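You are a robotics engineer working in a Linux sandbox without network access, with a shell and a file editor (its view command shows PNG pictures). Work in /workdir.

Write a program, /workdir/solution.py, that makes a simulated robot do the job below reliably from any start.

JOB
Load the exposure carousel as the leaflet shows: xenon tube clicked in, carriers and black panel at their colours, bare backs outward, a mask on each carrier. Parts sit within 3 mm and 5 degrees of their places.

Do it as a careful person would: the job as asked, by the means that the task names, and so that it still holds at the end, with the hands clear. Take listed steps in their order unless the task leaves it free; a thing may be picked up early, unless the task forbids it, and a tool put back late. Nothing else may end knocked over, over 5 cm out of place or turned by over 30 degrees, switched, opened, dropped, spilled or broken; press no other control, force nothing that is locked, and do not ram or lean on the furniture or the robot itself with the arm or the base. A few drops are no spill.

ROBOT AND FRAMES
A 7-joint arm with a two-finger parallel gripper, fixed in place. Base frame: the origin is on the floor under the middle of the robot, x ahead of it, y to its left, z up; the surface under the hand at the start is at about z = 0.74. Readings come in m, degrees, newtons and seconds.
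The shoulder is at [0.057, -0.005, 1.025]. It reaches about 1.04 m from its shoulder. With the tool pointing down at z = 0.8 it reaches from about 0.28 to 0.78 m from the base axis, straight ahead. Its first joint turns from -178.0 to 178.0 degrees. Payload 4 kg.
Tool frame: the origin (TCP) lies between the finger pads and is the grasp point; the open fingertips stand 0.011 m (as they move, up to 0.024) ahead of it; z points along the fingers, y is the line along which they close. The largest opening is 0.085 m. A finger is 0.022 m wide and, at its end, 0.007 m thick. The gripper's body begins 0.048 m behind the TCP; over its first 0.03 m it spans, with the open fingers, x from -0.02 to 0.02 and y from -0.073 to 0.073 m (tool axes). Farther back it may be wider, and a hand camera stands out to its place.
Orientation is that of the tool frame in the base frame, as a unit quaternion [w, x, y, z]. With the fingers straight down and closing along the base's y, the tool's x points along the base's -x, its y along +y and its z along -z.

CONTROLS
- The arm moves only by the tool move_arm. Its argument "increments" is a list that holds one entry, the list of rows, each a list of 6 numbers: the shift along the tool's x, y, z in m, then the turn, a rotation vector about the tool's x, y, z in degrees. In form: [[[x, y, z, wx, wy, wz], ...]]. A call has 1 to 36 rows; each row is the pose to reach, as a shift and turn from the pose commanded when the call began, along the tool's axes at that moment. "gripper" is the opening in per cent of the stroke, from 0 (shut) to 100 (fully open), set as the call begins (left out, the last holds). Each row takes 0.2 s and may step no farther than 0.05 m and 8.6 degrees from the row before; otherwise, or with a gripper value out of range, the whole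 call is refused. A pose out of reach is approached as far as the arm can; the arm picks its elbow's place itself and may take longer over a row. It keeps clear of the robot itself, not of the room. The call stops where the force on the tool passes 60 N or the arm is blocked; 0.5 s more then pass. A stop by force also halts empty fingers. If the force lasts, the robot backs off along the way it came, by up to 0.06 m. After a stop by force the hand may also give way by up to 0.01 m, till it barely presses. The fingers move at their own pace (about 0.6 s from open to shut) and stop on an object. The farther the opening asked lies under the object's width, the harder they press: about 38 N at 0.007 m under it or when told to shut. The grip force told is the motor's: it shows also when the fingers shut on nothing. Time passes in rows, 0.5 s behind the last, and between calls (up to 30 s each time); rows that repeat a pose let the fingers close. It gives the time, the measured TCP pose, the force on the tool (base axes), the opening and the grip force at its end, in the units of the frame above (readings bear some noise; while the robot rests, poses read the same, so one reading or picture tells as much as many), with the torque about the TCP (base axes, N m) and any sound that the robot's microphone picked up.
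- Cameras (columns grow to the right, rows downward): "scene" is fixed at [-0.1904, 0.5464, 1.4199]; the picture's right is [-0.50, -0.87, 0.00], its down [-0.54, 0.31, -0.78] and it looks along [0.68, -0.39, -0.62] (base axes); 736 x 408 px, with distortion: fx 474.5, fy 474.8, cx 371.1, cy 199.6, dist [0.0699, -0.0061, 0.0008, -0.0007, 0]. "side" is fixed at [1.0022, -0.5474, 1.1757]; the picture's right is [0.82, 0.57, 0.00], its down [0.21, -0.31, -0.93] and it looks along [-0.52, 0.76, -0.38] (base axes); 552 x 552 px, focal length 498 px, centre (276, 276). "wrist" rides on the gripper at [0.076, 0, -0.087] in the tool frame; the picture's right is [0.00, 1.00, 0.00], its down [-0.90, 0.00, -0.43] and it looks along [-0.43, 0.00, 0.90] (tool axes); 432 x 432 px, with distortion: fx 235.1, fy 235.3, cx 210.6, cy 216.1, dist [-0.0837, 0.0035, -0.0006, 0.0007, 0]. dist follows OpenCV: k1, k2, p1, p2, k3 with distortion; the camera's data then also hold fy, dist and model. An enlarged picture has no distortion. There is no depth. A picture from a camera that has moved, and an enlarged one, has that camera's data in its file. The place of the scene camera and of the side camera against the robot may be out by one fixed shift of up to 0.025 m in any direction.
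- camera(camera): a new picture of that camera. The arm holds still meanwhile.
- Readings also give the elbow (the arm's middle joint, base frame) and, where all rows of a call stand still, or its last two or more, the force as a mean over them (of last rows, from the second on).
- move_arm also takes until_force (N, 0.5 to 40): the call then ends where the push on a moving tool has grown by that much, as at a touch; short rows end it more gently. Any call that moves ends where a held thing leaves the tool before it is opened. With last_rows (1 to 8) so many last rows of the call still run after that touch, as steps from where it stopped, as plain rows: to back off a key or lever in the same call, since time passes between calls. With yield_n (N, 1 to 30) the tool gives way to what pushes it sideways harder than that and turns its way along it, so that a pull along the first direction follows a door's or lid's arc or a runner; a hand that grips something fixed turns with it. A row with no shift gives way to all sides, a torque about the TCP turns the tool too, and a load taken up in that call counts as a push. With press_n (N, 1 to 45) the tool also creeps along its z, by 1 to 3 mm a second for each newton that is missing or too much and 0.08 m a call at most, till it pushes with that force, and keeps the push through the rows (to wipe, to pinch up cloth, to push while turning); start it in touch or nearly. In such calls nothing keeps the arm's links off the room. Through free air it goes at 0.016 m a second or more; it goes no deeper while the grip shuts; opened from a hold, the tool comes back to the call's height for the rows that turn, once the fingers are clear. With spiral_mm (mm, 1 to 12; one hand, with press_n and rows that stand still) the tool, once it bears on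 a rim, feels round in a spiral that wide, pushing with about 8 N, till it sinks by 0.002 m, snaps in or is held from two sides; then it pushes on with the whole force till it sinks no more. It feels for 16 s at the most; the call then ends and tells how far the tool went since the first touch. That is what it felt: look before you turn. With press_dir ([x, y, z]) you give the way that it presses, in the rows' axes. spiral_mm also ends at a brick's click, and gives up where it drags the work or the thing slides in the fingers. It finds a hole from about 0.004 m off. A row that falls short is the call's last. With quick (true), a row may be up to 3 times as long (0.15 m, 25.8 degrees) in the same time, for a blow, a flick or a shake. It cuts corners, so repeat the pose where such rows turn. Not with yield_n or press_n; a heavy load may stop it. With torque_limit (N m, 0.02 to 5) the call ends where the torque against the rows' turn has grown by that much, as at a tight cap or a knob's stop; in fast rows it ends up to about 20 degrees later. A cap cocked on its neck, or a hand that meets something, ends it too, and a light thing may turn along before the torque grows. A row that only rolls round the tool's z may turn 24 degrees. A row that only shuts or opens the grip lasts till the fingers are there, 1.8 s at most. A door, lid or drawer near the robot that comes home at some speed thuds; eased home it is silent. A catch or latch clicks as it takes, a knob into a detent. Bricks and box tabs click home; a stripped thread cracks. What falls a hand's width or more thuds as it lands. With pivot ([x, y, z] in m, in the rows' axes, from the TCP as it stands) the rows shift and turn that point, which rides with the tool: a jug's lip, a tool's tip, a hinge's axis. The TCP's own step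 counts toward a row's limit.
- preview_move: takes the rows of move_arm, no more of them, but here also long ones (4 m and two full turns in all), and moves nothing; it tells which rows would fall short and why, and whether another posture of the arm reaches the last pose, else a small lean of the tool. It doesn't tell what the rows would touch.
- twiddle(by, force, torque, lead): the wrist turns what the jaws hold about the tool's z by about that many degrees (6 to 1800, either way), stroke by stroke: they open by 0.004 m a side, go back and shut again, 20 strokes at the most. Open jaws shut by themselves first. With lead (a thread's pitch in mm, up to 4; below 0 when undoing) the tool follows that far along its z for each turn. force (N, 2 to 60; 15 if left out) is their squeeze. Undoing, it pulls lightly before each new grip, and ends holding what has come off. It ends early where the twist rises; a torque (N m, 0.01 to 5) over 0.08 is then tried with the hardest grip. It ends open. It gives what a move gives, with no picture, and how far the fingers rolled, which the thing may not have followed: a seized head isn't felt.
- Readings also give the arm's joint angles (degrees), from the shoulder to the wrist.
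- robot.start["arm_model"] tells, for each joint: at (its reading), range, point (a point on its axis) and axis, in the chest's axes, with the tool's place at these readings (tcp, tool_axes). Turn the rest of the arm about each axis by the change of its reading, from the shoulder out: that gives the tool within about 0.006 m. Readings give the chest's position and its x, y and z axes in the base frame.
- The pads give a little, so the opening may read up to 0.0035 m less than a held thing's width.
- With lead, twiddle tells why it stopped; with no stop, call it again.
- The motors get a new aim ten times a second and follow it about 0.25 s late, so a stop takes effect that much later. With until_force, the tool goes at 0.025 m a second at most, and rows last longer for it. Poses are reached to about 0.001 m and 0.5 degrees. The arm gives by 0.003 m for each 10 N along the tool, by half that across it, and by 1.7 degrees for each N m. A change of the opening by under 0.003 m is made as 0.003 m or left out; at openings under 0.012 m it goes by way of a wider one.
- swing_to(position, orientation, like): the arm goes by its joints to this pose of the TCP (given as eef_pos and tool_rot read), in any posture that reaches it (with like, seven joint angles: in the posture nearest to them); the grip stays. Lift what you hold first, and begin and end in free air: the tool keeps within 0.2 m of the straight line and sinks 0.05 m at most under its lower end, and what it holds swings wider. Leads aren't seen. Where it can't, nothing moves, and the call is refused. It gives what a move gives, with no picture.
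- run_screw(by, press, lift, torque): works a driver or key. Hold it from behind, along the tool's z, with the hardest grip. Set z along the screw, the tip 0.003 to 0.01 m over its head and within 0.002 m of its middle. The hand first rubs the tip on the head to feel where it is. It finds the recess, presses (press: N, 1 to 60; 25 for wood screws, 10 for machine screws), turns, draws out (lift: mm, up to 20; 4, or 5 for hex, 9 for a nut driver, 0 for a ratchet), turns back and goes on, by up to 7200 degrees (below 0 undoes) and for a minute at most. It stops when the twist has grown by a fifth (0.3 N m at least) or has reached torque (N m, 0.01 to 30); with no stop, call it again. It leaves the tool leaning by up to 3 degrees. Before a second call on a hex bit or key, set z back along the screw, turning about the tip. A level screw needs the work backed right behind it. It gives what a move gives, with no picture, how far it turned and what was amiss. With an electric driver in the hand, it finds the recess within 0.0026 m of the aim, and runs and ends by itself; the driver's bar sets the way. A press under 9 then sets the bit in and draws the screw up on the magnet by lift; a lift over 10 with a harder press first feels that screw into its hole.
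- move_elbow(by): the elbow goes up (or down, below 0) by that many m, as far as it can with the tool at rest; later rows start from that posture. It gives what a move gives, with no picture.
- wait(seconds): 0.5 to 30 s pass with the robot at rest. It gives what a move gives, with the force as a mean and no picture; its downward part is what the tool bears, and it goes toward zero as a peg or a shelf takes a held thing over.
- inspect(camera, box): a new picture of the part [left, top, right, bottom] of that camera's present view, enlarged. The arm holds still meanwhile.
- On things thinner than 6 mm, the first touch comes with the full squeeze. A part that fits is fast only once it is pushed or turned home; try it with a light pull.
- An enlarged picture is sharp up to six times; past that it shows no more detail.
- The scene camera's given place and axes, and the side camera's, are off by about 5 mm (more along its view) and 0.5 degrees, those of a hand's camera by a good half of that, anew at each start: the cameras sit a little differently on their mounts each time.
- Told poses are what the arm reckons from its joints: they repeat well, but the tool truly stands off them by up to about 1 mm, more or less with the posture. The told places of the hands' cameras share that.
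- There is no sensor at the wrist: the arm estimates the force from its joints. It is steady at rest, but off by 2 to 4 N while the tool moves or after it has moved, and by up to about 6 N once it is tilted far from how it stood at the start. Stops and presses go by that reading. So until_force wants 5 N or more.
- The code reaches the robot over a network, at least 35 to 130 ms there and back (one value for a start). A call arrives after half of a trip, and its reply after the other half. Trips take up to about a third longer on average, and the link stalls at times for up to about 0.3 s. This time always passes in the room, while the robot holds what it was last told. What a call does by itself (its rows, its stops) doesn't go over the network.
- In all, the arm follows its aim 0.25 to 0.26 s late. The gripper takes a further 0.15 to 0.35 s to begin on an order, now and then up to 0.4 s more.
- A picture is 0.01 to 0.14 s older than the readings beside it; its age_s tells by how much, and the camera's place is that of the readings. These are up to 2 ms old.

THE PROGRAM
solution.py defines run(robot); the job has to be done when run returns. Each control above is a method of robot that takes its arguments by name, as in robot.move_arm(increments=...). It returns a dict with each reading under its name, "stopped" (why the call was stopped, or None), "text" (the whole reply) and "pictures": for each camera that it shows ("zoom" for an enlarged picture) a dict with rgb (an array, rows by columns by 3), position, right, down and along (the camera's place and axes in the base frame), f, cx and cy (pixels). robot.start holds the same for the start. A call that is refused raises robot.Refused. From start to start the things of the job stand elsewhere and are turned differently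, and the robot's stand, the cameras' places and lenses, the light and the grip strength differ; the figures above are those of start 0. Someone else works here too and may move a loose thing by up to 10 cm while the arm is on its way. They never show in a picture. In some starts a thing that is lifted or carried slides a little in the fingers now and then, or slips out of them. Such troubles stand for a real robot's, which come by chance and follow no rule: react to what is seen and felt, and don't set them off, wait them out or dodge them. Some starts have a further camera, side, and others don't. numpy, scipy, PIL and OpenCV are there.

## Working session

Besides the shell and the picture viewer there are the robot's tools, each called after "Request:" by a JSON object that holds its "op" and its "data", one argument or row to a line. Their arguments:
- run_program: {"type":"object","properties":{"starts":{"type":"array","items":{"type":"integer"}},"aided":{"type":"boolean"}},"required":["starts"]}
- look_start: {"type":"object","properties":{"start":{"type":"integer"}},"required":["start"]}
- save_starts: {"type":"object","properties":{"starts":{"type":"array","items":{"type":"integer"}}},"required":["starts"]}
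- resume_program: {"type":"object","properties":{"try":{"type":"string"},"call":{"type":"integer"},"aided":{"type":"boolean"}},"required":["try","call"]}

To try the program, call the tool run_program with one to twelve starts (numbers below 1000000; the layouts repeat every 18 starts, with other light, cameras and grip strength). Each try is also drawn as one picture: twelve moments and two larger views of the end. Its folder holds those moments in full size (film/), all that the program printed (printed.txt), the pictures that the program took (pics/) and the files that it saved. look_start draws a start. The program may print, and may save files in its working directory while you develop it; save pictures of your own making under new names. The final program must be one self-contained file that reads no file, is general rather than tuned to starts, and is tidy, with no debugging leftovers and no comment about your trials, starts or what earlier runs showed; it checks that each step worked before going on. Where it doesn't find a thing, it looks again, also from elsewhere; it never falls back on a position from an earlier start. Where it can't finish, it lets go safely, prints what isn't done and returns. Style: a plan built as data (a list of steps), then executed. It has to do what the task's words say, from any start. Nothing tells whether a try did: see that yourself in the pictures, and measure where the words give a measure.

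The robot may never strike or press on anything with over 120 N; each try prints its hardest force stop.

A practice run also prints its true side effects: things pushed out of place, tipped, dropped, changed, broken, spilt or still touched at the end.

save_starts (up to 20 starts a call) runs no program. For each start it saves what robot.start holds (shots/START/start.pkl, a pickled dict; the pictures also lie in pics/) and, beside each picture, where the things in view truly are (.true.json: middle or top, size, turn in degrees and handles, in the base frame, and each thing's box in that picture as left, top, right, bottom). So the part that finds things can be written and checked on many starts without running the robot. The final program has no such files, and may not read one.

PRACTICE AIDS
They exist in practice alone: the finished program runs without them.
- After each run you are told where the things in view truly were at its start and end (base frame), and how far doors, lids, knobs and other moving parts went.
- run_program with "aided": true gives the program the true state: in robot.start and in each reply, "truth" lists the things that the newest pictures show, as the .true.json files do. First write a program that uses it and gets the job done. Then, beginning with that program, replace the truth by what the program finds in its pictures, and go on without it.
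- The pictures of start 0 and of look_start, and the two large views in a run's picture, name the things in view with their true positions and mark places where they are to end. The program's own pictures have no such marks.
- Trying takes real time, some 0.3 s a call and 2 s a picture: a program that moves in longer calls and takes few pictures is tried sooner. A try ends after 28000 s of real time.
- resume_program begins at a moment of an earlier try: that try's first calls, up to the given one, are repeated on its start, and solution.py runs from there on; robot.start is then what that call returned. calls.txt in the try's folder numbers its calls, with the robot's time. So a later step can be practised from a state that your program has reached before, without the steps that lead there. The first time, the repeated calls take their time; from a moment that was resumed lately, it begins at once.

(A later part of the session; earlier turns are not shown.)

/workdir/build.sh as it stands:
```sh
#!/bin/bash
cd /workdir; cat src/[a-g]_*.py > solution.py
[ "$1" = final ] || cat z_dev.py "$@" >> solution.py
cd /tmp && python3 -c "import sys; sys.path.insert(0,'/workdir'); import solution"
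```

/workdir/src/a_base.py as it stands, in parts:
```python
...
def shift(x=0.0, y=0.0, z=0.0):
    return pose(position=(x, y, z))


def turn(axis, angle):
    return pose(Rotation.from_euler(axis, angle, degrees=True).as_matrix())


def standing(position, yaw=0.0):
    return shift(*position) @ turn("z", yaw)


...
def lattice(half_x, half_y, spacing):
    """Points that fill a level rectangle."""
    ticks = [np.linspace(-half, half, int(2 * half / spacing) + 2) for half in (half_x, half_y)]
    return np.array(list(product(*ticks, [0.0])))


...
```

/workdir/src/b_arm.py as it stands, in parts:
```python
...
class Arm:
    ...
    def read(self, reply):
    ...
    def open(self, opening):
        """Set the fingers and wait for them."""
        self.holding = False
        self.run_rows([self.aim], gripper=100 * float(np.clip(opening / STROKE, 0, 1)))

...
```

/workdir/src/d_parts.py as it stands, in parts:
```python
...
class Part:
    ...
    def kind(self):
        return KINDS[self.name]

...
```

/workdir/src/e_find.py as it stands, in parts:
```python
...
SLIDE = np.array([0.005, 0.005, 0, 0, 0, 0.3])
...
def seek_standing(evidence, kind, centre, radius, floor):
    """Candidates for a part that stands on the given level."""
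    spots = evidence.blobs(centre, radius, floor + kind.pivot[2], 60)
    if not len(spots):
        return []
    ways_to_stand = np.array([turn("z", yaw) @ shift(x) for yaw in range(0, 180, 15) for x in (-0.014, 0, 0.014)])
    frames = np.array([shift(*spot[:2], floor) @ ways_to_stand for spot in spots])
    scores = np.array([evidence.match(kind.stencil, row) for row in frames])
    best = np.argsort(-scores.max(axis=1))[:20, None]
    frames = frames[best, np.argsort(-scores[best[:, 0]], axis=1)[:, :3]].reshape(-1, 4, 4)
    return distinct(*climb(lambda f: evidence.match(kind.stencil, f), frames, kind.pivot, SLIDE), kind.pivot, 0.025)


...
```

```bash
cd /workdir && cat src/g_job.py
```

```text
# ---------------------------------------------------------------- the hand camera

class Camera:
    """Takes enlarged pictures of chosen points."""

    def __init__(self, robot, arm):
        self.robot, self.arm = robot, arm
        self.lens = robot.start["pictures"]["wrist"]
        self.size = self.lens["rgb"].shape[0]
        self.mount = np.eye(4)

    def pixels(self, tool, points):
        """Where points show in the whole picture, and how far off they are."""
        local = (carry(inverse(tool), points) - CAMERA_AT) @ CAMERA_AXES.T
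        flat = np.clip(local[:, :2] / np.maximum(local[:, 2:], 1e-3), -1.3, 1.3)
        bent = flat * (1 + self.lens["dist"][0] * np.sum(flat ** 2, axis=1, keepdims=True))
        return bent * self.lens["f"] + [self.lens["cx"], self.lens["cy"]], local[:, 2]

    def zoom(self, box):
        picture = self.robot.inspect(camera="wrist", box=[int(edge) for edge in box])["pictures"]["zoom"]
        return View(picture, self.mount, [(self.arm.tool, hand_boxes(self.arm.opening)[:-2])])

    def look(self, points, margin):
        pixels, depths = self.pixels(self.arm.tool, points)
        half = np.ptp(pixels, axis=0).max() / 2 + margin / max(depths.min(), 0.05) * self.lens["f"]
        half = np.clip(half, self.size / 12, self.size / 2)
        middle = np.clip((pixels.min(axis=0) + pixels.max(axis=0)) / 2, half, self.size - half)
        return self.zoom(np.r_[middle - half, middle + half])

    def pose_at(self, eye, yaw, tilt):
        """The tool's pose that brings the camera to eye, or as near to it as the arm safely can."""
        turned = pointing_down(yaw, tilt)
        return self.arm.raised(shift(*eye - turned[:3, :3] @ CAMERA_AT) @ turned, TRAVEL_Z)

    def look_from(self, eye, points, margin):
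        """Bring the camera to eye, turned in the handiest way that shows the points, and look."""
        def cost(tool):
            pixels = self.pixels(tool, points)[0] / self.size
            blind = np.mean(((pixels < 0.04) | (pixels > (0.96, 0.62))).any(axis=1))
            return (20 * blind + 60 * length(carry(tool, CAMERA_AT) - eye) + min(self.arm.strain(tool), 50)
                    + angle_between(tool[:3, 0], self.arm.tool[:3, 0]) / 90 + slant(tool) / 30)

        self.arm.travel(min((self.pose_at(eye, yaw, tilt) for yaw in range(0, 360, 20) for tilt in (0, 12, 24)), key=cost))
        return self.look(points, margin)

    def overlook(self, azimuth, radius, height=0.5):
        """A wide picture from high above, that far out from the shoulder."""
        eye = [*(self.arm.shoulder + radius * heading(azimuth))[:2], TABLE_Z + height]
        self.arm.travel(self.pose_at(eye, azimuth, 25), TABLE_Z + 0.3)
        return self.zoom(np.array([0.17, 0.0, 0.83, 0.66]) * self.size)


# ---------------------------------------------------------------- the job

CALIBRATION = [  # the camera's yaw, height, setback and sidestep, and the tool's tilt
    (-120, 0.27, 0.02, 0.0, 0), (-120, 0.38, 0.10, 0.05, 0), (-40, 0.27, -0.03, 0.0, 25), (-40, 0.26, 0.09, -0.04, 0),
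    (40, 0.38, 0.03, 0.0, 10), (40, 0.26, 0.08, 0.04, 0), (120, 0.27, 0.02, 0.0, 0), (120, 0.30, 0.10, -0.05, 0)]
SURVEYS = [  # azimuth from the carousel and distance from the shoulder
    [(42, 0.38), (30, 0.50), (18, 0.36), (5, 0.50), (-8, 0.36), (-20, 0.52), (-31, 0.36), (-43, 0.48)],
    [(-55, 0.40), (-36, 0.56), (-20, 0.30), (-10, 0.58), (8, 0.30), (22, 0.58), (34, 0.30), (52, 0.48)]]
NUDGES = [[(0, 0)], [(0, 0), (0, 1.2), (0, -1.2)], [(1.5, 0), (-1.5, 0), (0, 2.2), (0, -2.2), (2.8, 0), (-2.8, 0)]]
TRIES = 8


class Job:
    def __init__(self, robot):
        self.robot, self.arm = robot, Arm(robot)
        self.camera, self.bench = Camera(robot, self.arm), Bench(self.arm)
        self.held = None        # the pose of the held part in the tool's frame
        self.dismissed = []     # names and places of things that a close look did not bear out

    # -------- getting to know the bench

    def find_carousel(self):
        scene = self.robot.start["pictures"]["scene"]
        aim = scene["position"] + scene["along"] * (TABLE_Z - scene["position"][2]) / scene["along"][2]
        for offset, radius in product((0, -22, 22, -44, 44, -66, 66), (0.42, 0.55)):
            view = self.camera.overlook(bearing(aim - self.arm.shoulder) + offset, radius)
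            carousel = spot_carousel([view], TABLE_Z + PLATE)
            if carousel is not None and self.measure_carousel(carousel):
                return
        raise Trouble("the carousel is not in sight")

    def measure_carousel(self, carousel):
        """Look at it from all round; that also shows how the camera sits on the hand."""
        centre, views = carousel[:3, 3], []
        for yaw, height, setback, sidestep, tilt in CALIBRATION:
            yaw += bearing(centre - self.arm.shoulder)
            eye = centre + height * UP + setback * heading(yaw) + sidestep * heading(yaw + 90)
            self.arm.travel(self.camera.pose_at(eye, yaw, tilt))
            self.robot.wait(seconds=0.5)
            views.append(self.camera.look(carry(carousel, round_shell(PLATE_RADIUS, 0)), 0.01))
        carousel, mount, agreed = calibrate(views, carousel)
        labels, mismatch = name_colours([colour_at(views, carry(carousel, label_points(i))) for i in range(7)])
        if agreed < 0.7 or mismatch > 0.6:
            return False
        self.bench.carousel, self.bench.labels, self.camera.mount = carousel, labels, mount
        return True

    def find_rack(self, views):
        """Find the rack by its coloured carriers; the black panel and the tube have the other places."""
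        bench, level = self.bench, TABLE_Z + PLATE
        found = {name: seek_standing(Evidence(views, name), CARRIER, bench.carousel[:3, 3], 0.6, level)[:1] for name in HUES}
        found = {name: best[0][1] for name, best in found.items() if best and best[0][0] > 0.5}
        bench.rack = fit_rack(list(found.values()))
        if bench.rack is None:
            return False
        pockets = bench.pockets()
        for name, frame in found.items():
            gaps = [length(pocket[:3, 3] - frame[:3, 3]) for pocket in pockets]
            if min(gaps) < 0.015:
                bench.loose(name)[0].frame = pockets.pop(int(np.argmin(gaps)))
        black = Evidence(views, "black").match(CARRIER.stencil, np.array(pockets))
        bench.loose("black")[0].frame = pockets[black.argmax()]
        bench.loose("tube")[0].frame = bench.rack @ shift(*RACK_TUBE)
        bench.sure_ground += [*carry(bench.rack, lattice(*RACK_HALF, 1)), bench.carousel[:3, 3]]
        return True

    def take_stock(self, names, near=None):
        """Look the bench over until the loose parts of those names are found; near is where one got lost."""
        bench, views = self.bench, []
        azimuth = bearing(bench.carousel[:3, 3] - self.arm.shoulder)
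        for survey in SURVEYS:
            views += [self.camera.overlook(azimuth + offset, radius) for offset, radius in survey]
            if bench.rack is None and not self.find_rack(views):
                continue
            for name in dict.fromkeys(part.name for part in bench.loose()):
                self.locate(name, views)
            if all(part.frame is not None for part in bench.loose() if part.name in names):
                return
        if bench.rack is None:
            raise Trouble("the rack is not in sight")

    def locate(self, name, views):
        """Bring the poses of the loose parts of one name up to date."""
        bench, kind = self.bench, KINDS[name]
        if kind in (TUBE, CARRIER):
            return
        evidence = Evidence(views, name)
        for part in bench.loose(name):
            if part.frame is not None:
                frames, scores = climb(lambda f: evidence.match(kind.stencil, f), part.frame[None].copy(), kind.pivot, SLIDE / 2)
                part.frame = frames[0] if scores[0] > 0.4 else None
        if all(part.frame is not None for part in bench.loose(name)):
            return
        for score, frame in seek_standing(evidence, kind, bench.carousel[:3, 3], 0.55, TABLE_Z):
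            missing = [part for part in bench.loose(name) if part.frame is None]
            middle = carry(frame, (0, 0, kind.height / 2))
            taken = [part.middle() for part in bench.parts if part.frame is not None]
            taken += [place for other, place in self.dismissed if other == name]
            if (missing and score > (0.35 if kind is CYLINDER else 0.5) and not bench.on_fixture(middle, 0.005)
                    and all(length(middle - place) > 0.025 for place in taken)):
                missing[0].frame = frame
                bench.sure_ground.append(middle)

    # -------- taking a part

    def examine(self, grip):
        """Measure the part from close by, with the hand already turned for the grip."""
        arm, part, kind = self.arm, grip.part, grip.part.kind
        search = ways(0.009, 0.009, yaw=23 if kind is COVER else 0 if kind.round else 10)
        views, support = [], 0.0
        for over in (True, False):
            tool, shell = part.frame @ grip.hold, part.shell()
            tool = shift(z=shell[:, 2].max() + 0.018 - lowest(tool, grip.width)) @ tool
            if over:
                tool = shift(*0.7 * (part.middle() - carry(tool, CAMERA_AT))[:2]) @ tool
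            arm.travel(arm.raised(tool, TRAVEL_Z if over else 0))
            views.append(self.camera.look(shell[shell[:, 2] > shell[:, 2].max() - 0.04], 0.015 if over else 0.008))
            frame, support = fit_edges(views, kind.outline, part.frame, search, ways(z=0.0005))
            if support > 0.3:
                part.frame = frame
        if support <= 0.3:
            self.dismissed.append((part.name, part.middle()))
            part.frame = None
            raise Trouble("it is not where it was seen")

    def pick(self, grip):
        arm, part = self.arm, grip.part
        tool = part.frame @ grip.hold
        above = shift(z=part.shell()[:, 2].max() + 0.004 - lowest(tool, grip.width)) @ tool
        arm.open(grip.opening)
        arm.line(above)
        arm.settle(above)
        if not arm.line(tool, 0.005, until_force=8) and arm.tool[2, 3] > tool[2, 3] + 0.003:
            raise Trouble("something is in the way of the fingers")
        arm.settle(tool)
        if not arm.close_on(grip.width):
            arm.open(grip.opening)
            raise Trouble("the fingers did not close on it")
        self.held, arm.sounds = inverse(grip.hold), ""

    # -------- setting it down

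    def bring(self, part, tool):
        """Carry the held part over everything else to a pose of the tool."""
        reach = np.linalg.norm(carry(self.held, part.kind.shell), axis=1).max()
        self.arm.travel(self.arm.raised(tool, 0), CARRY_Z + reach)

    def take_aim(self, move):
        """Measure how the part sits in the fingers and where its guide is. Returns the pose to go for."""
        arm, place, part, kind = self.arm, move.place, move.grip.part, move.grip.part.kind
        shell = carry(arm.tool @ self.held, kind.shell)
        mouth = carry(shift(z=place.mouth) @ place.frame, kind.shell[kind.shell[:, 2] < 0.001])
        views = [self.camera.look(shell, 0.008),
                 self.camera.look(np.vstack([shell[shell[:, 2] < shell[:, 2].min() + 0.005], mouth]), 0.012)]
        side, gripped = turn("z", move.grip.side), kind.height - kind.depth + PAD
        frame, support = fit_edges(views, lambda eye: carry_edges(inverse(side), kind.outline(carry(side, eye))),
                                   arm.tool @ self.held @ side, ways(x=0.006, z=0.009, pitch=4, about=gripped),
                                   ways(y=0.001, roll=0.5, yaw=1, about=gripped))
        if support > 0.35:
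            self.held = inverse(arm.tool) @ frame @ inverse(side)
        if place.guide is None:
            return place.frame
        outline, base = place.guide
        views[1].blockers.append((arm.tool @ self.held, kind.box))
        seen, support = fit_edges(views[1:], outline, base, ways(0.003, 0.003, yaw=2 * (kind is MASK)))
        return seen @ inverse(base) @ place.frame if support > 0.35 else place.frame

    def lower(self, goal, height, step, force=7):
        """Lower the held part to that height over goal, or until it touches. Returns the height it got to."""
        arm = self.arm
        arm.line(shift(z=height + goal[2, 3] - (arm.aim @ self.held)[2, 3]) @ arm.aim, step, until_force=force)
        return (arm.tool @ self.held)[2, 3] - goal[2, 3]

    def enter(self, goal, mouth):
        """Try to get the part's foot into its guide."""
        arm = self.arm
        entry = shift(z=mouth + 0.003) @ goal @ inverse(self.held)
        arm.line(shift(z=0.005) @ entry)
        arm.line(entry)
        arm.settle(entry, self.held[:3, 3])
        if self.lower(goal, mouth - 0.007, 0.0015) < mouth - 0.0035:
            return True
        arm.line(shift(z=0.008) @ arm.aim)
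        return False

    def put(self, move):
        """Carry the held part to its place, set it in and let go."""
        arm, place, part = self.arm, move.place, move.grip.part
        watch = shift(z=place.mouth + 0.025) @ place.frame @ inverse(self.held)
        if part.kind is MASK and place.final:
            watch = shift(*-0.05 * heading(bearing(watch[:3, 0]))) @ watch
        self.bring(part, watch)
        for nudges in NUDGES:
            goal = self.take_aim(move)
            if not place.guide:
                arm.line(shift(z=0.01) @ goal @ inverse(self.held))
                break
            if any(self.enter(goal @ shift(x / 1000, y / 1000), place.mouth) for x, y in nudges):
                break
            arm.line(arm.raised(watch, 0))
        else:
            raise Trouble("it does not go into its guide")
        depth = move.release - (0.0 if move.release else 0.003)
        if all(self.lower(goal, depth, 0.003, force) > move.release + 0.004 for force in (7, 14)):
            raise Trouble("it sticks on the way down")
        if part.kind is TUBE and place.final:
            self.click_in(goal)
        arm.open(move.grip.width + RELEASE_GAP)
        part.frame, self.held = goal, None
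        arm.rise(TRAVEL_Z)

    def click_in(self, goal):
        """Push the tube home: first by the grip, then with shut fingers on its cap."""
        arm = self.arm

        def clicked():
            return "snap" in arm.sounds or "click" in arm.sounds

        for force in (14, 22):
            if not clicked():
                self.lower(goal, -0.012, 0.001, force)
        if clicked():
            return
        cap = goal[:3, 3] + TUBE.height * UP
        press = shift(*cap + (fingertip(0) + 0.005) * UP) @ pointing_down(bearing(arm.tool[:3, 0]))
        arm.open(2 * TUBE.half[0] + RELEASE_GAP)
        arm.rise(press[2, 3] + 0.01)
        arm.line(press)
        arm.open(0)
        arm.settle(press)
        arm.line(shift(z=-0.025) @ arm.aim, 0.001, until_force=32)
        for force in (38, 45):
            if not clicked():
                arm.run_rows([arm.aim] * 6, press_n=force)
        arm.rise(press[2, 3] + 0.01)
        if not clicked():
            raise Trouble("the tube did not click")

    def sits_right(self, part):
        """Look, from a second side if need be, whether the part is at its seat."""
        kind, seat = part.kind, part.frame
        outward = bearing(seat[:3, 3] - self.bench.carousel[:3, 3]) if not kind.round else bearing(self.arm.tool[:3, 0])
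        for sidestep in (0, 50):
            eye = seat[:3, 3] + 0.07 * heading(outward + sidestep)
            view = self.camera.look_from([*eye[:2], TABLE_Z + 0.28], part.shell(), 0.008)
            frame, support = fit_edges([view], kind.outline, seat, ways(0.003, 0.003, yaw=23 * (kind is COVER)), ways(z=0.0005))
            if support > 0.3 and length(frame[:3, 3] - seat[:3, 3]) < 0.003:
                return True
        return False

    # -------- the steps

    def put_back(self, part):
        """Lower a part that is still held to where it came from, and let go."""
        arm = self.arm
        try:
            if arm.holding:
                self.bring(part, shift(z=0.03) @ part.frame @ inverse(self.held))
                self.lower(part.frame, -0.003, 0.002)
        except Slipped:
            part.frame = None
        if arm.squeeze > 3:
            arm.open(arm.opening + RELEASE_GAP)
        self.held = None
        arm.rise(TRAVEL_Z)

    def perform(self, step):
        """Bring one part to its seat; after a mishap, look again and go on from what is there."""
        for _ in range(TRIES):
            if all(part.frame is None for part in self.bench.loose(step.part)):
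                self.take_stock([step.part])
            if all(part.frame is None for part in self.bench.loose(step.part)):
                raise Trouble(f"the {step.part} is not in sight")
            move = self.bench.next_move(step)
            part = move.grip.part
            part.frame = part.frame @ move.grip.flip
            try:
                self.arm.open(STROKE)
                self.examine(move.grip)
                self.pick(move.grip)
                self.put(move)
                if not move.place.final:
                    continue
                if self.sits_right(part):
                    part.placed = True
                    return
                part.frame = None
                raise Trouble("it is not at its seat")
            except Trouble as trouble:
                print(f"{step}: {trouble}; looking again")
                if isinstance(trouble, Slipped):
                    part.frame = None
                self.put_back(part)
                self.take_stock([step.part])
        raise Trouble("too many tries")


def make_plan(bench):
    """The leaflet's steps; of the carriers, those in front of the others go first."""
    def distance(colour):
        frame = bench.loose(colour)[0].frame
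        return np.inf if frame is None else length(frame[:2, 3] - bench.arm.shoulder[:2])

    return [Step("tube", mouth=SOCKET_TOP),
            Step("cylinder", mouth=RING_TOP),
            Step("cover", seat=CYLINDER.height - COVER.height / 2, mouth=CYLINDER.height),
            *[Step(colour, colour, mouth=SLOT_TOP) for colour in sorted(COLOURS, key=distance)],
            *[Step("mask", colour, seat=SLOT_TOP, mouth=CARRIER.height) for colour in HUES]]


def run(robot):
    job, plan = Job(robot), ["find the carousel and the parts, and load them"]
    try:
        job.find_carousel()
        job.take_stock(KINDS)
        plan = make_plan(job.bench)
        while plan:
            job.perform(plan[0])
            plan.pop(0)
        print("The carousel is loaded.")
    except (Trouble, robot.Refused) as trouble:
        print(f"Stopped: {trouble}. Not done: {'; '.join(map(str, plan))}.")
    job.arm.rise(TRAVEL_Z + 0.08)
```

```bash
cd /workdir && cat z_dev.py dev.py recs.py tools.py t10.py t11.py; nproc; free -g
```

```text
import json, time, functools, traceback
LOG=open('log.txt','w')
def desc(T): return None if T is None else ((T[:3,3]*1000).round(1).tolist(), Rotation.from_matrix(T[:3,:3]).as_euler('xyz',True).round(1).tolist())
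def log(*a):
    print(*[np.round(x,4).tolist() if isinstance(x,np.ndarray) else (round(float(x),4) if isinstance(x,float) else x) for x in a],file=LOG,flush=True)
TAG=[]; ST={}
class Rec:
    def __init__(s,r): s.r=r; s.start=r.start; s.Refused=r.Refused; s.n=0; s.truth=r.start.get('truth'); s.f=open('rec.jsonl','w'); json.dump(s.truth,open('truth0.json','w'))
    def __getattr__(s,name):
        def call(**kw):
            t=time.time(); s.n+=1
            rep=getattr(s.r,name)(**kw)
            if rep.get('truth'): s.truth=rep['truth']
            extra={k:v for k,v in rep.items() if k not in('text','truth','pictures','chest position','chest axes','elbow')}
            J=ST.get('job'); state=None
            if name=='inspect' and J: state=dict(tool=J.arm.tool,opening=J.arm.opening,held=J.held,mount=J.camera.mount,car=J.bench.carousel,rack=J.bench.rack,labels=J.bench.labels,parts=[(p.name,p.frame,p.placed) for p in J.bench.parts])
            s.f.write(json.dumps(dict(n=s.n,name=name,tag='/'.join(TAG),kw=kw if name!='move_arm' else None,rep=extra,state=state,truth=rep.get('truth') if name=='inspect' else None),default=lambda o:np.asarray(o).tolist())+'\n'); s.f.flush()
            if name!='inspect':
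                odd={k:(v[:60] if isinstance(v,str) else v) for k,v in extra.items() if k not in('time','eef_pos','tool_rot','wrist_force','moment','grip_width','gripper_force','joint angles','mean force',"joints allow a turn about the tool's z of") and v is not None and not k.startswith('stopped in')}
                log('    ',s.n,name[:5],len(kw.get('increments',[[]])[0]),{k:round(v,1) for k,v in kw.items() if k not in('increments','position','orientation','like')} or '',rep.get('time'),rep.get('eef_pos'),rep.get('wrist_force'),rep.get('grip_width'),rep.get('gripper_force'),[round(j) for j in rep.get('joint angles',[])],odd or '')
            return rep
        return call
def truth_of(part):
    T=ST['rec'].truth
    if not T or part.frame is None: return ''
    key={'mask':'cover mask','cover':'filter cover','cylinder':'filter cyl','tube':'xenon'}.get(part.name,part.name)
    T=[t for t in T if t['name'].startswith(key)]
    if not T: return 'unseen'
    t=min(T,key=lambda t:length(np.array(t['centre'])-part.middle()))
    return 'TRUE-EST %s yaw %s/%.1f tilt %s'%(((np.array(t['centre'])-part.middle())*1000).round(1).tolist(),t['yaw'],bearing(part.frame[:3,0]),t['tilt'])
def trace(cls,name,before=None,after=None):
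    f=getattr(cls,name)
    @functools.wraps(f)
    def g(self,*a,**k):
        TAG.append(name if name!='perform' else str(a[0]).replace(' to the ','>').replace(' slot','')); t=time.process_time()
        try:
            if before: log(name,ST['rec'].n,*before(self,*a,**k))
            r=f(self,*a,**k)
            if after: log(name,ST['rec'].n,'->',*after(self,r,*a,**k),'cpu %.1f'%(time.process_time()-t))
            return r
        except Trouble as e:
            if not getattr(e,'told',0): log('!!',ST['rec'].n,'/'.join(TAG),e); e.told=1
            raise
        finally: TAG.pop()
    setattr(cls,name,g)
trace(Job,'perform',before=lambda J,s:['=====',s])
trace(Job,'measure_carousel',after=lambda J,r,c:[r,desc(J.bench.carousel),desc(J.camera.mount)])
trace(Job,'take_stock',after=lambda J,r,*a,**k:[[(p.name,None) for p in J.bench.loose() if p.frame is None],[(p.name,desc(p.frame)) for p in J.bench.loose() if p.frame is not None and not p.upright()]])
trace(Bench,'next_move',after=lambda B,m,s:['cost %.1f+%.1f'%(m.grip.cost,m.cost-m.grip.cost),'side',m.grip.side,'slant %.0f/%.0f'%(slant(m.grip.part.frame@m.grip.flip@m.grip.hold),slant(m.place.frame@m.grip.hold)),'open',m.grip.opening,'rel',m.release,'final' if m.place.final else ('STAGE',desc(m.place.frame)),'from',desc(m.grip.part.frame)[0]])
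trace(Job,'examine',after=lambda J,r,g:[truth_of(g.part)])
for n in ('pick','put','take_aim','put_back','click_in'): trace(Job,n)
trace(Job,'enter',after=lambda J,r,*a:[r])
trace(Job,'lower',after=lambda J,r,*a:[r])
trace(Job,'sits_right',after=lambda J,r,p:[r,truth_of(p)])
_fit=fit_edges
def fit_edges(views,outline,frame,*a,**k):
    f,s=_fit(views,outline,frame,*a,**k); log('  fit',ST['rec'].n,TAG[-1],round(s,2),*desc(inverse(frame)@f)); return f,s
_init=Job.__init__
def _i(self,robot): _init(self,robot); ST['job']=self
Job.__init__=_i
_run=run
def run(robot):
    ST['rec']=Rec(robot)
    try: _run(ST['rec'])
    except Exception: log('CRASH',traceback.format_exc()); raise
import glob, json, time, sys, pickle
exec(''.join(open(f).read() for f in sorted(glob.glob('/workdir/src/[a-c]_*.py')+glob.glob('/workdir/src/[d-z]_*.py'))))
from tools import *; from recs import *
np.set_printoptions(precision=3,suppress=True,linewidth=170)
def toolpose(rep):
    w,x,y,z=rep['tool_rot']; return pose(Rotation.from_quat([x,y,z,w]).as_matrix(),rep['eef_pos'])
def loadview(f,mount,opening=STROKE):
    p=json.load(open(f[:-4]+'.json')); p['rgb']=cv2.imread(f)[...,::-1].copy()
    cam=pose(np.array([p['right'],p['down'],p['along']]).T,p['position'])
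    tool=cam@inverse(pose(np.array([[0,1,0],[-0.9026,0,-0.4305],[-0.4305,0,0.9026]]).T,CAMERA_AT))
    return View(p,mount,[(tool,hand_boxes(opening)[:-2])])
def survey(s,run='007'):
    d=f'runs/{run}_start{s}'; c=np.load(d+'/calib.npz')
    return [loadview(f,c['mount']) for n,t,f,r in pics(d) if t=='survey'], c['car'], json.load(open(d+'/truth0.json'))
def tframe(t): return standing((*t['centre'][:2],t['foot_top_z'][0]),t['yaw'])
S=[0,1,2,3,5,6,7,9,11,13]
def desc(T): return (T[:3,3]*1000).round(1).tolist(), Rotation.from_matrix(T[:3,:3]).as_euler('xyz',True).round(1).tolist()
import json, glob, numpy as np, cv2
def pics(run):
    rec=[json.loads(l) for l in open(f'{run}/rec.jsonl')]
    ins=[r for r in rec if r['name']=='inspect']
    p=sorted(glob.glob(f'{run}/pics/*zoom.png'),key=lambda s:int(s.split('/')[-1].split('_')[0]))
    return [(r['n'],r['tag'],f,r) for r,f in zip(ins,p)]
import pickle, json, numpy as np, cv2
def load(s): return pickle.load(open(f'/workdir/shots/{s}/start.pkl','rb'))
def montage(ims, cols, out, scale=1):
    ims=[cv2.imread(i) if isinstance(i,str) else i for i in ims]
    h=max(i.shape[0] for i in ims); w=max(i.shape[1] for i in ims)
    rows=(len(ims)+cols-1)//cols
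    M=np.zeros((rows*h,cols*w,3),np.uint8)
    for k,i in enumerate(ims):
        M[k//cols*h:k//cols*h+i.shape[0],k%cols*w:k%cols*w+i.shape[1]]=i
    if scale!=1: M=cv2.resize(M,None,fx=scale,fy=scale,interpolation=cv2.INTER_AREA if scale<1 else cv2.INTER_CUBIC)
    cv2.imwrite(out,M)
from dev import *
class R: pass
for s in S[:]:
    V,car,T=survey(s); r=R(); r.start=load(s); J=Job(r); B=J.bench; B.carousel=car
    B.labels=eval([l for l in open(f'runs/007_start{s}/log.txt') if l.startswith('[')][0].split(']')[0]+']')
    t=time.time(); ok=J.find_rack(V)
    for n in ('cylinder','cover','mask'): J.locate(n,V)
    print(s,ok,[p.name for p in B.parts if p.frame is None],round(time.time()-t,1),end=' '); t=time.time()
    for st in make_plan(B):
      for k in range(3):
        try: m=B.next_move(st)
        except Trouble as e: print('FAIL',st,end=' '); break
        p=m.grip.part; print('%s:%.0f/%d/%.0f%s'%(st.part[:3],m.cost,m.grip.side,slant(p.frame@m.grip.flip@m.grip.hold),'' if m.place.final else '*')+('r%d'%(m.release*1000) if m.release else ''),end=' ')
        p.frame=m.place.frame; p.placed=m.place.final
        if p.placed: break
    print(round(time.time()-t,1))
from dev import *
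for s in S:
    V,car,T=survey(s); E=Evidence(V,'cover'); t=[t for t in T if 'filter cover' in t['name']][0]
    sp=E.blobs(car[:3,3],.55,.76,600); d=np.linalg.norm(sp[:,:2]-t['centre'][:2],axis=1)
    print(s,len(sp),d.argmin(),round(d.min()*1000),[round(c[0],2) for c in seek_standing(E,COVER,car[:3,3],.55,.74)[:2]])
2
               total        used        free      shared  buff/cache   available
Mem:               3           0           3           0           0           3
Swap:              0           0           0
```

```bash
cd /workdir && python3 - <<'E'
import re
p='src/e_find.py'; s=open(p).read()
s=s.replace('''    ways_to_stand = np.array([turn("z", yaw) @ shift(x) for yaw in range(0, 180, 15) for x in (-0.014, 0, 0.014)])
''','''    if kind.round:
        ways_to_stand = np.array([standing(offset, yaw) for offset in lattice(0.013, 0.013, 0.003) for yaw in (0, 15, 30)])
    else:
        ways_to_stand = np.array([turn("z", yaw) @ shift(x) for yaw in range(0, 180, 15) for x in (-0.014, 0, 0.014)])
''')
s=s.replace('''kind.pivot, SLIDE), kind.pivot, 0.025)''','''kind.pivot, SLIDE / (1 + kind.round)), kind.pivot, 0.025)''')
open(p,'w').write(s)
E
time python3 t11.py; time python3 t10.py
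```

```text
0 41 23 5 [np.float64(1.0), np.float64(0.36)]
1 42 32 3 [np.float64(0.92), np.float64(0.37)]
2 44 30 7 [np.float64(0.98), np.float64(0.38)]
3 38 26 8 [np.float64(0.83), np.float64(0.34)]
5 37 25 4 [np.float64(1.0), np.float64(0.36)]
6 47 41 6 [np.float64(0.82), np.float64(0.35)]
7 44 26 2 [np.float64(1.0), np.float64(0.33)]
9 41 37 11 [np.float64(0.97), np.float64(0.34)]
11 32 20 6 [np.float64(1.0), np.float64(0.32)]
13 42 33 9 [np.float64(0.85), np.float64(0.39)]
0 True [] 7.2 tub:0/120/0 cyl:3/0/23 cov:3/0/8 blu:4/90/0 yel:4/90/0 pur:6/90/0 red:8/90/0 bla:4/90/0 ora:6/90/0 gre:3/90/0 mas:5/0/0r36 mas:5/180/0r36 mas:5/0/0r36 mas:5/180/0r36 mas:5/180/0r36 mas:18/270/15r47 4.7
1 True [] 6.5 tub:0/120/0 cyl:0/0/0 cov:1/300/0 blu:4/90/0 yel:4/90/0 bla:1/90/0 red:9/90/0 pur:3/90/0 ora:6/90/0 gre:3/90/0 mas:5/180/0r36 mas:5/180/0r36 mas:5/0/0r36 mas:5/0/0r36 mas:6/0/0r36 mas:9/0/15r41 7.7
2 True [] 6.9 tub:0/90/0 cyl:0/90/0 cov:5/0/23 blu:4/90/0 yel:4/90/0 pur:6/90/0 bla:2/90/8 red:12/90/8 ora:9/90/8 gre:7/90/15 mas:5/0/0r36 mas:5/0/0r36 mas:5/0/0r36 mas:5/0/0r36 mas:5/0/0r36 mas:9/0/8r36 4.4
3 True [] 7.0 tub:0/120/0 cyl:2/0/8 cov:5/30/23 bla:5/90/0 yel:4/90/0 blu:0/90/0 gre:6/90/0 ora:6/90/0 red:8/90/0 pur:3/90/0 mas:6/0/0r36 mas:6/0/0r36 mas:6/180/0r36 mas:6/0/0r36 mas:6/0/0r36 mas:7/180/8r36 4.6
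5 True [] 7.0 tub:0/60/0 cyl:0/60/0 cov:1/120/0 blu:4/90/0 yel:4/90/0 pur:6/90/0 bla:1/90/0 red:9/90/0 ora:6/90/0 gre:3/90/0 mas:5/0/0r36 mas:5/180/0r36 mas:5/180/0r36 mas:5/180/0r36 mas:5/180/0r36 mas:10/180/0r36 5.6
6 True [] 6.9 tub:0/120/0 cyl:0/240/0 cov:6/0/23 blu:5/90/8 yel:4/90/0 pur:6/90/0 bla:2/90/0 red:9/90/0 ora:6/90/0 gre:4/90/0 mas:5/180/0r36 mas:5/0/0r36 mas:5/180/0r36 mas:6/0/0r36 mas:12/180/23r41 mas:12/0/23r41 4.5
7 True [] 6.1 tub:0/90/0 cyl:0/0/0 cov:1/300/0 blu:4/90/0 yel:4/90/0 bla:0/90/0 pur:6/90/0 red:10/90/0 ora:6/90/0 gre:3/90/0 mas:5/0/0r36 mas:5/180/0r36 mas:5/0/0r36 mas:5/0/0r36 mas:5/0/0r36 mas:9/0/15r41 6.9
9 True [] 5.8 tub:0/120/0 cyl:0/240/0 cov:3/330/15 blu:4/90/0 yel:4/90/0 pur:6/90/0 bla:2/90/0 red:11/90/0 ora:9/90/8 gre:6/90/15 mas:5/180/0r36 mas:5/180/0r36 mas:5/0/0r36 mas:5/0/0r36 mas:9/0/8r36 mas:9/180/0r36 4.9
11 True [] 6.5 tub:0/120/0 cyl:0/240/0 cov:2/330/8 blu:4/90/0 yel:4/90/0 pur:6/90/0 red:9/90/0 bla:4/90/15 ora:6/90/0 gre:3/90/0 mas:5/0/0r36 mas:5/180/0r36 mas:5/0/0r36 mas:5/0/0r36 mas:5/0/0r36 mas:5/0/0r36 6.1
13 True [] 6.3 tub:0/0/0 cyl:0/0/0 cov:1/30/0 blu:4/90/0 yel:4/90/0 bla:2/90/8 pur:9/90/15 red:13/90/15 ora:9/90/15 gre:8/90/23 mas:5/0/0r36 mas:5/0/0r36 mas:5/180/0r36 mas:5/0/0r36 mas:5/180/0r36 mas:8/0/0r36 4.0
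real	0m10.088s
user	0m9.620s
sys	0m0.389s

real	2m0.728s
user	2m0.750s
sys	0m0.287s
```

```bash
cd /workdir && sed -i 's/floor + kind.pivot\[2\], 60)/floor + kind.pivot[2], 100)/' src/e_find.py && ./build.sh
```

```text
(no output)
```

Request:
{"op": "run_program", "data": {
  "starts": [0,1,2,3],
  "aided": true
}}

```text
start 0: the program ran to its end; ended at 45 s after 32 calls; force stops 0; side effects: none; picture: runs/008_start0/film.png
truly, at the start (base frame, m): red specimen carrier middle [0.35, 0.389, 0.81], turned -64.0 degrees; cover mask middle [0.665, 0.032, 0.759], turned 93.0 degrees; yellow specimen carrier middle [0.249, 0.413, 0.81], turned -64.0 degrees; cover mask middle [0.628, -0.066, 0.759], turned -52.0 degrees; green specimen carrier middle [0.291, 0.508, 0.81], turned -64.0 degrees; cover mask middle [0.723, -0.11, 0.759], turned -71.0 degrees; blue specimen carrier middle [0.278, 0.354, 0.81], turned -64.0 degrees; cover mask middle [0.517, 0.067, 0.759], turned 69.0 degrees; purple specimen carrier middle [0.379, 0.33, 0.81], turned -64.0 degrees; cover mask middle [0.711, -0.033, 0.759], turned 40.0 degrees; orange specimen carrier middle [0.321, 0.448, 0.81], turned -64.0 degrees; cover mask middle [0.809, -0.077, 0.759], turned -87.0 degrees; black panel middle [0.22, 0.472, 0.81], turned -64.0 degrees; filter cylinder middle [0.813, 0.173, 0.802], turned -89.0 degrees; filter cover middle [0.799, 0.047, 0.75], turned 139.0 degrees; xenon tube middle [0.308, 0.295, 0.806], turned -64.0 degrees
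truly, at the end (base frame, m): red specimen carrier middle [0.35, 0.389, 0.81], turned -64.0 degrees; cover mask middle [0.665, 0.032, 0.759], turned 93.0 degrees; yellow specimen carrier middle [0.249, 0.413, 0.81], turned -64.0 degrees; cover mask middle [0.628, -0.066, 0.759], turned -52.0 degrees; green specimen carrier middle [0.291, 0.508, 0.81], turned -64.0 degrees; cover mask middle [0.723, -0.11, 0.759], turned -71.0 degrees; blue specimen carrier middle [0.278, 0.354, 0.81], turned -64.0 degrees; cover mask middle [0.517, 0.067, 0.759], turned 69.0 degrees; purple specimen carrier middle [0.379, 0.33, 0.81], turned -64.0 degrees; cover mask middle [0.711, -0.033, 0.759], turned 40.0 degrees; orange specimen carrier middle [0.321, 0.448, 0.81], turned -64.0 degrees; cover mask middle [0.809, -0.077, 0.759], turned -87.0 degrees; black panel middle [0.22, 0.472, 0.81], turned -64.0 degrees; filter cylinder middle [0.813, 0.173, 0.802], turned -89.0 degrees; filter cover middle [0.799, 0.047, 0.75], turned 139.0 degrees; xenon tube middle [0.308, 0.295, 0.806], turned -64.0 degrees
Stopped: the arm did not get across. Not done: find the carousel and the parts, and load them.

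start 1: the program ran to its end; ended at 230 s after 170 calls; force stops 0; side effects: none; picture: runs/008_start1/film.png
truly, at the start (base frame, m): red specimen carrier middle [0.302, 0.515, 0.81], turned -26.0 degrees; cover mask middle [0.537, 0.099, 0.759], turned -171.0 degrees; yellow specimen carrier middle [0.208, 0.472, 0.81], turned -26.0 degrees; cover mask middle [0.737, 0.097, 0.759], turned -127.0 degrees; green specimen carrier middle [0.184, 0.572, 0.81], turned -26.0 degrees; cover mask middle [0.668, 0.103, 0.759], turned -18.0 degrees; blue specimen carrier middle [0.267, 0.443, 0.81], turned -26.0 degrees; cover mask middle [0.618, 0.221, 0.759], turned 81.0 degrees; purple specimen carrier middle [0.362, 0.486, 0.81], turned -26.0 degrees; cover mask middle [0.72, 0.226, 0.759], turned 59.0 degrees; orange specimen carrier middle [0.243, 0.543, 0.81], turned -26.0 degrees; cover mask middle [0.628, 0.008, 0.759], turned -99.0 degrees; black panel middle [0.149, 0.5, 0.81], turned -26.0 degrees; filter cylinder middle [0.662, -0.072, 0.802], turned 20.0 degrees; filter cover middle [0.504, 0.178, 0.75], turned 165.0 degrees; xenon tube middle [0.327, 0.414, 0.806], turned -26.0 degrees
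truly, at the end (base frame, m): red specimen carrier middle [0.302, 0.515, 0.81], turned -26.0 degrees; cover mask middle [0.537, 0.099, 0.759], turned -171.0 degrees; yellow specimen carrier middle [0.208, 0.472, 0.81], turned -26.0 degrees; cover mask middle [0.737, 0.097, 0.759], turned -127.0 degrees; green specimen carrier middle [0.184, 0.572, 0.81], turned -26.0 degrees; cover mask middle [0.668, 0.103, 0.759], turned -18.0 degrees; blue specimen carrier middle [0.267, 0.443, 0.81], turned -26.0 degrees; cover mask middle [0.618, 0.221, 0.759], turned 81.0 degrees; purple specimen carrier middle [0.362, 0.486, 0.81], turned -26.0 degrees; cover mask middle [0.72, 0.226, 0.759], turned 59.0 degrees; orange specimen carrier middle [0.243, 0.543, 0.81], turned -26.0 degrees; cover mask middle [0.628, 0.008, 0.759], turned -99.0 degrees; black panel middle [0.149, 0.5, 0.81], turned -26.0 degrees; filter cylinder middle [0.662, -0.072, 0.802], turned 20.0 degrees; filter cover middle [0.504, 0.178, 0.75], turned 165.0 degrees; xenon tube middle [0.343, 0.355, 0.764], turned 26.0 degrees
tube to the centre: it sticks on the way down; looking again
tube to the centre: it is not where it was seen; looking again
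Stopped: the tube is not in sight. Not done: tube to the centre; cylinder to the centre; cover to the centre; blue to the blue slot; yellow to the yellow slot; black to the black slot; red to the red slot; purple to the purple slot; orange to the orange slot; green to the green slot; mask to the red slot; mask to the orange slot; mask to the yellow slot; mask to the green slot; mask to the blue slot; mask to the purple slot.

start 2: the program ran to its end; ended at 228 s after 166 calls; force stops 0; side effects: none; picture: runs/008_start2/film.png
truly, at the start (base frame, m): red specimen carrier middle [0.351, 0.624, 0.81], turned -49.0 degrees; cover mask middle [0.498, 0.169, 0.759], turned -44.0 degrees; yellow specimen carrier middle [0.247, 0.622, 0.81], turned -49.0 degrees; cover mask middle [0.597, 0.117, 0.759], turned -141.0 degrees; green specimen carrier middle [0.265, 0.724, 0.81], turned -49.0 degrees; cover mask middle [0.661, 0.046, 0.759], turned -136.0 degrees; blue specimen carrier middle [0.29, 0.572, 0.81], turned -49.0 degrees; cover mask middle [0.369, 0.265, 0.759], turned 169.0 degrees; purple specimen carrier middle [0.394, 0.574, 0.81], turned -49.0 degrees; cover mask middle [0.431, 0.204, 0.759], turned -126.0 degrees; orange specimen carrier middle [0.308, 0.674, 0.81], turned -49.0 degrees; cover mask middle [0.761, 0.18, 0.759], turned -43.0 degrees; black panel middle [0.204, 0.672, 0.81], turned -49.0 degrees; filter cylinder middle [0.645, 0.28, 0.802], turned 1.0 degrees; filter cover middle [0.798, 0.262, 0.75], turned 108.0 degrees; xenon tube middle [0.333, 0.522, 0.806], turned -49.0 degrees
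truly, at the end (base frame, m): red specimen carrier middle [0.351, 0.624, 0.81], turned -49.0 degrees; cover mask middle [0.498, 0.169, 0.759], turned -44.0 degrees; yellow specimen carrier middle [0.247, 0.622, 0.81], turned -49.0 degrees; cover mask middle [0.597, 0.117, 0.759], turned -141.0 degrees; green specimen carrier middle [0.265, 0.724, 0.81], turned -49.0 degrees; cover mask middle [0.661, 0.046, 0.759], turned -136.0 degrees; blue specimen carrier middle [0.29, 0.572, 0.81], turned -49.0 degrees; cover mask middle [0.369, 0.265, 0.759], turned 169.0 degrees; purple specimen carrier middle [0.394, 0.574, 0.81], turned -49.0 degrees; cover mask middle [0.431, 0.204, 0.759], turned -126.0 degrees; orange specimen carrier middle [0.308, 0.674, 0.81], turned -49.0 degrees; cover mask middle [0.761, 0.18, 0.759], turned -43.0 degrees; black panel middle [0.204, 0.672, 0.81], turned -49.0 degrees; filter cylinder middle [0.645, 0.28, 0.802], turned 1.0 degrees; filter cover middle [0.798, 0.262, 0.75], turned 108.0 degrees; xenon tube middle [0.278, 0.508, 0.764], turned -85.0 degrees
tube to the centre: it sticks on the way down; looking again
tube to the centre: it is not where it was seen; looking again
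Stopped: the tube is not in sight. Not done: tube to the centre; cylinder to the centre; cover to the centre; blue to the blue slot; yellow to the yellow slot; purple to the purple slot; black to the black slot; red to the red slot; orange to the orange slot; green to the green slot; mask to the red slot; mask to the orange slot; mask to the yellow slot; mask to the green slot; mask to the blue slot; mask to the purple slot.

start 3: the program ran to its end; ended at 296 s after 214 calls; force stops 0; side effects: none; picture: runs/008_start3/film.png
truly, at the start (base frame, m): red specimen carrier middle [0.333, 0.411, 0.81], turned -21.0 degrees; cover mask middle [0.597, 0.047, 0.759], turned 140.0 degrees; yellow specimen carrier middle [0.243, 0.359, 0.81], turned -21.0 degrees; cover mask middle [0.673, -0.103, 0.759], turned -158.0 degrees; green specimen carrier middle [0.21, 0.457, 0.81], turned -21.0 degrees; cover mask middle [0.734, -0.152, 0.759], turned 173.0 degrees; blue specimen carrier middle [0.305, 0.336, 0.81], turned -21.0 degrees; cover mask middle [0.54, 0.028, 0.759], turned 90.0 degrees; purple specimen carrier middle [0.395, 0.388, 0.81], turned -21.0 degrees; cover mask middle [0.731, -0.005, 0.759], turned 8.0 degrees; orange specimen carrier middle [0.271, 0.434, 0.81], turned -21.0 degrees; cover mask middle [0.779, -0.105, 0.759], turned 126.0 degrees; black panel middle [0.181, 0.382, 0.81], turned -21.0 degrees; filter cylinder middle [0.762, 0.189, 0.802], turned -36.0 degrees; filter cover middle [0.844, -0.058, 0.75], turned -138.0 degrees; xenon tube middle [0.367, 0.313, 0.806], turned -21.0 degrees
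truly, at the end (base frame, m): red specimen carrier middle [0.333, 0.411, 0.81], turned -21.0 degrees; cover mask middle [0.597, 0.047, 0.759], turned 140.0 degrees; yellow specimen carrier middle [0.243, 0.359, 0.81], turned -21.0 degrees; cover mask middle [0.673, -0.103, 0.759], turned -158.0 degrees; green specimen carrier middle [0.21, 0.457, 0.81], turned -21.0 degrees; cover mask middle [0.734, -0.152, 0.759], turned 173.0 degrees; blue specimen carrier middle [0.305, 0.336, 0.81], turned -21.0 degrees; cover mask middle [0.54, 0.028, 0.759], turned 90.0 degrees; purple specimen carrier middle [0.395, 0.388, 0.81], turned -21.0 degrees; cover mask middle [0.731, -0.005, 0.759], turned 8.0 degrees; orange specimen carrier middle [0.271, 0.434, 0.81], turned -21.0 degrees; cover mask middle [0.779, -0.105, 0.759], turned 126.0 degrees; black panel middle [0.181, 0.382, 0.81], turned -21.0 degrees; filter cylinder middle [0.762, 0.189, 0.802], turned -36.0 degrees; filter cover middle [0.844, -0.058, 0.75], turned -138.0 degrees; xenon tube middle [0.326, 0.35, 0.769], turned 95.0 degrees
tube to the centre: it sticks on the way down; looking again
tube to the centre: the fingers did not close on it; looking again
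tube to the centre: it is not where it was seen; looking again
Stopped: the tube is not in sight. Not done: tube to the centre; cylinder to the centre; cover to the centre; black to the black slot; yellow to the yellow slot; blue to the blue slot; green to the green slot; orange to the orange slot; red to the red slot; purple to the purple slot; mask to the red slot; mask to the orange slot; mask to the yellow slot; mask to the green slot; mask to the blue slot; mask to the purple slot.
```

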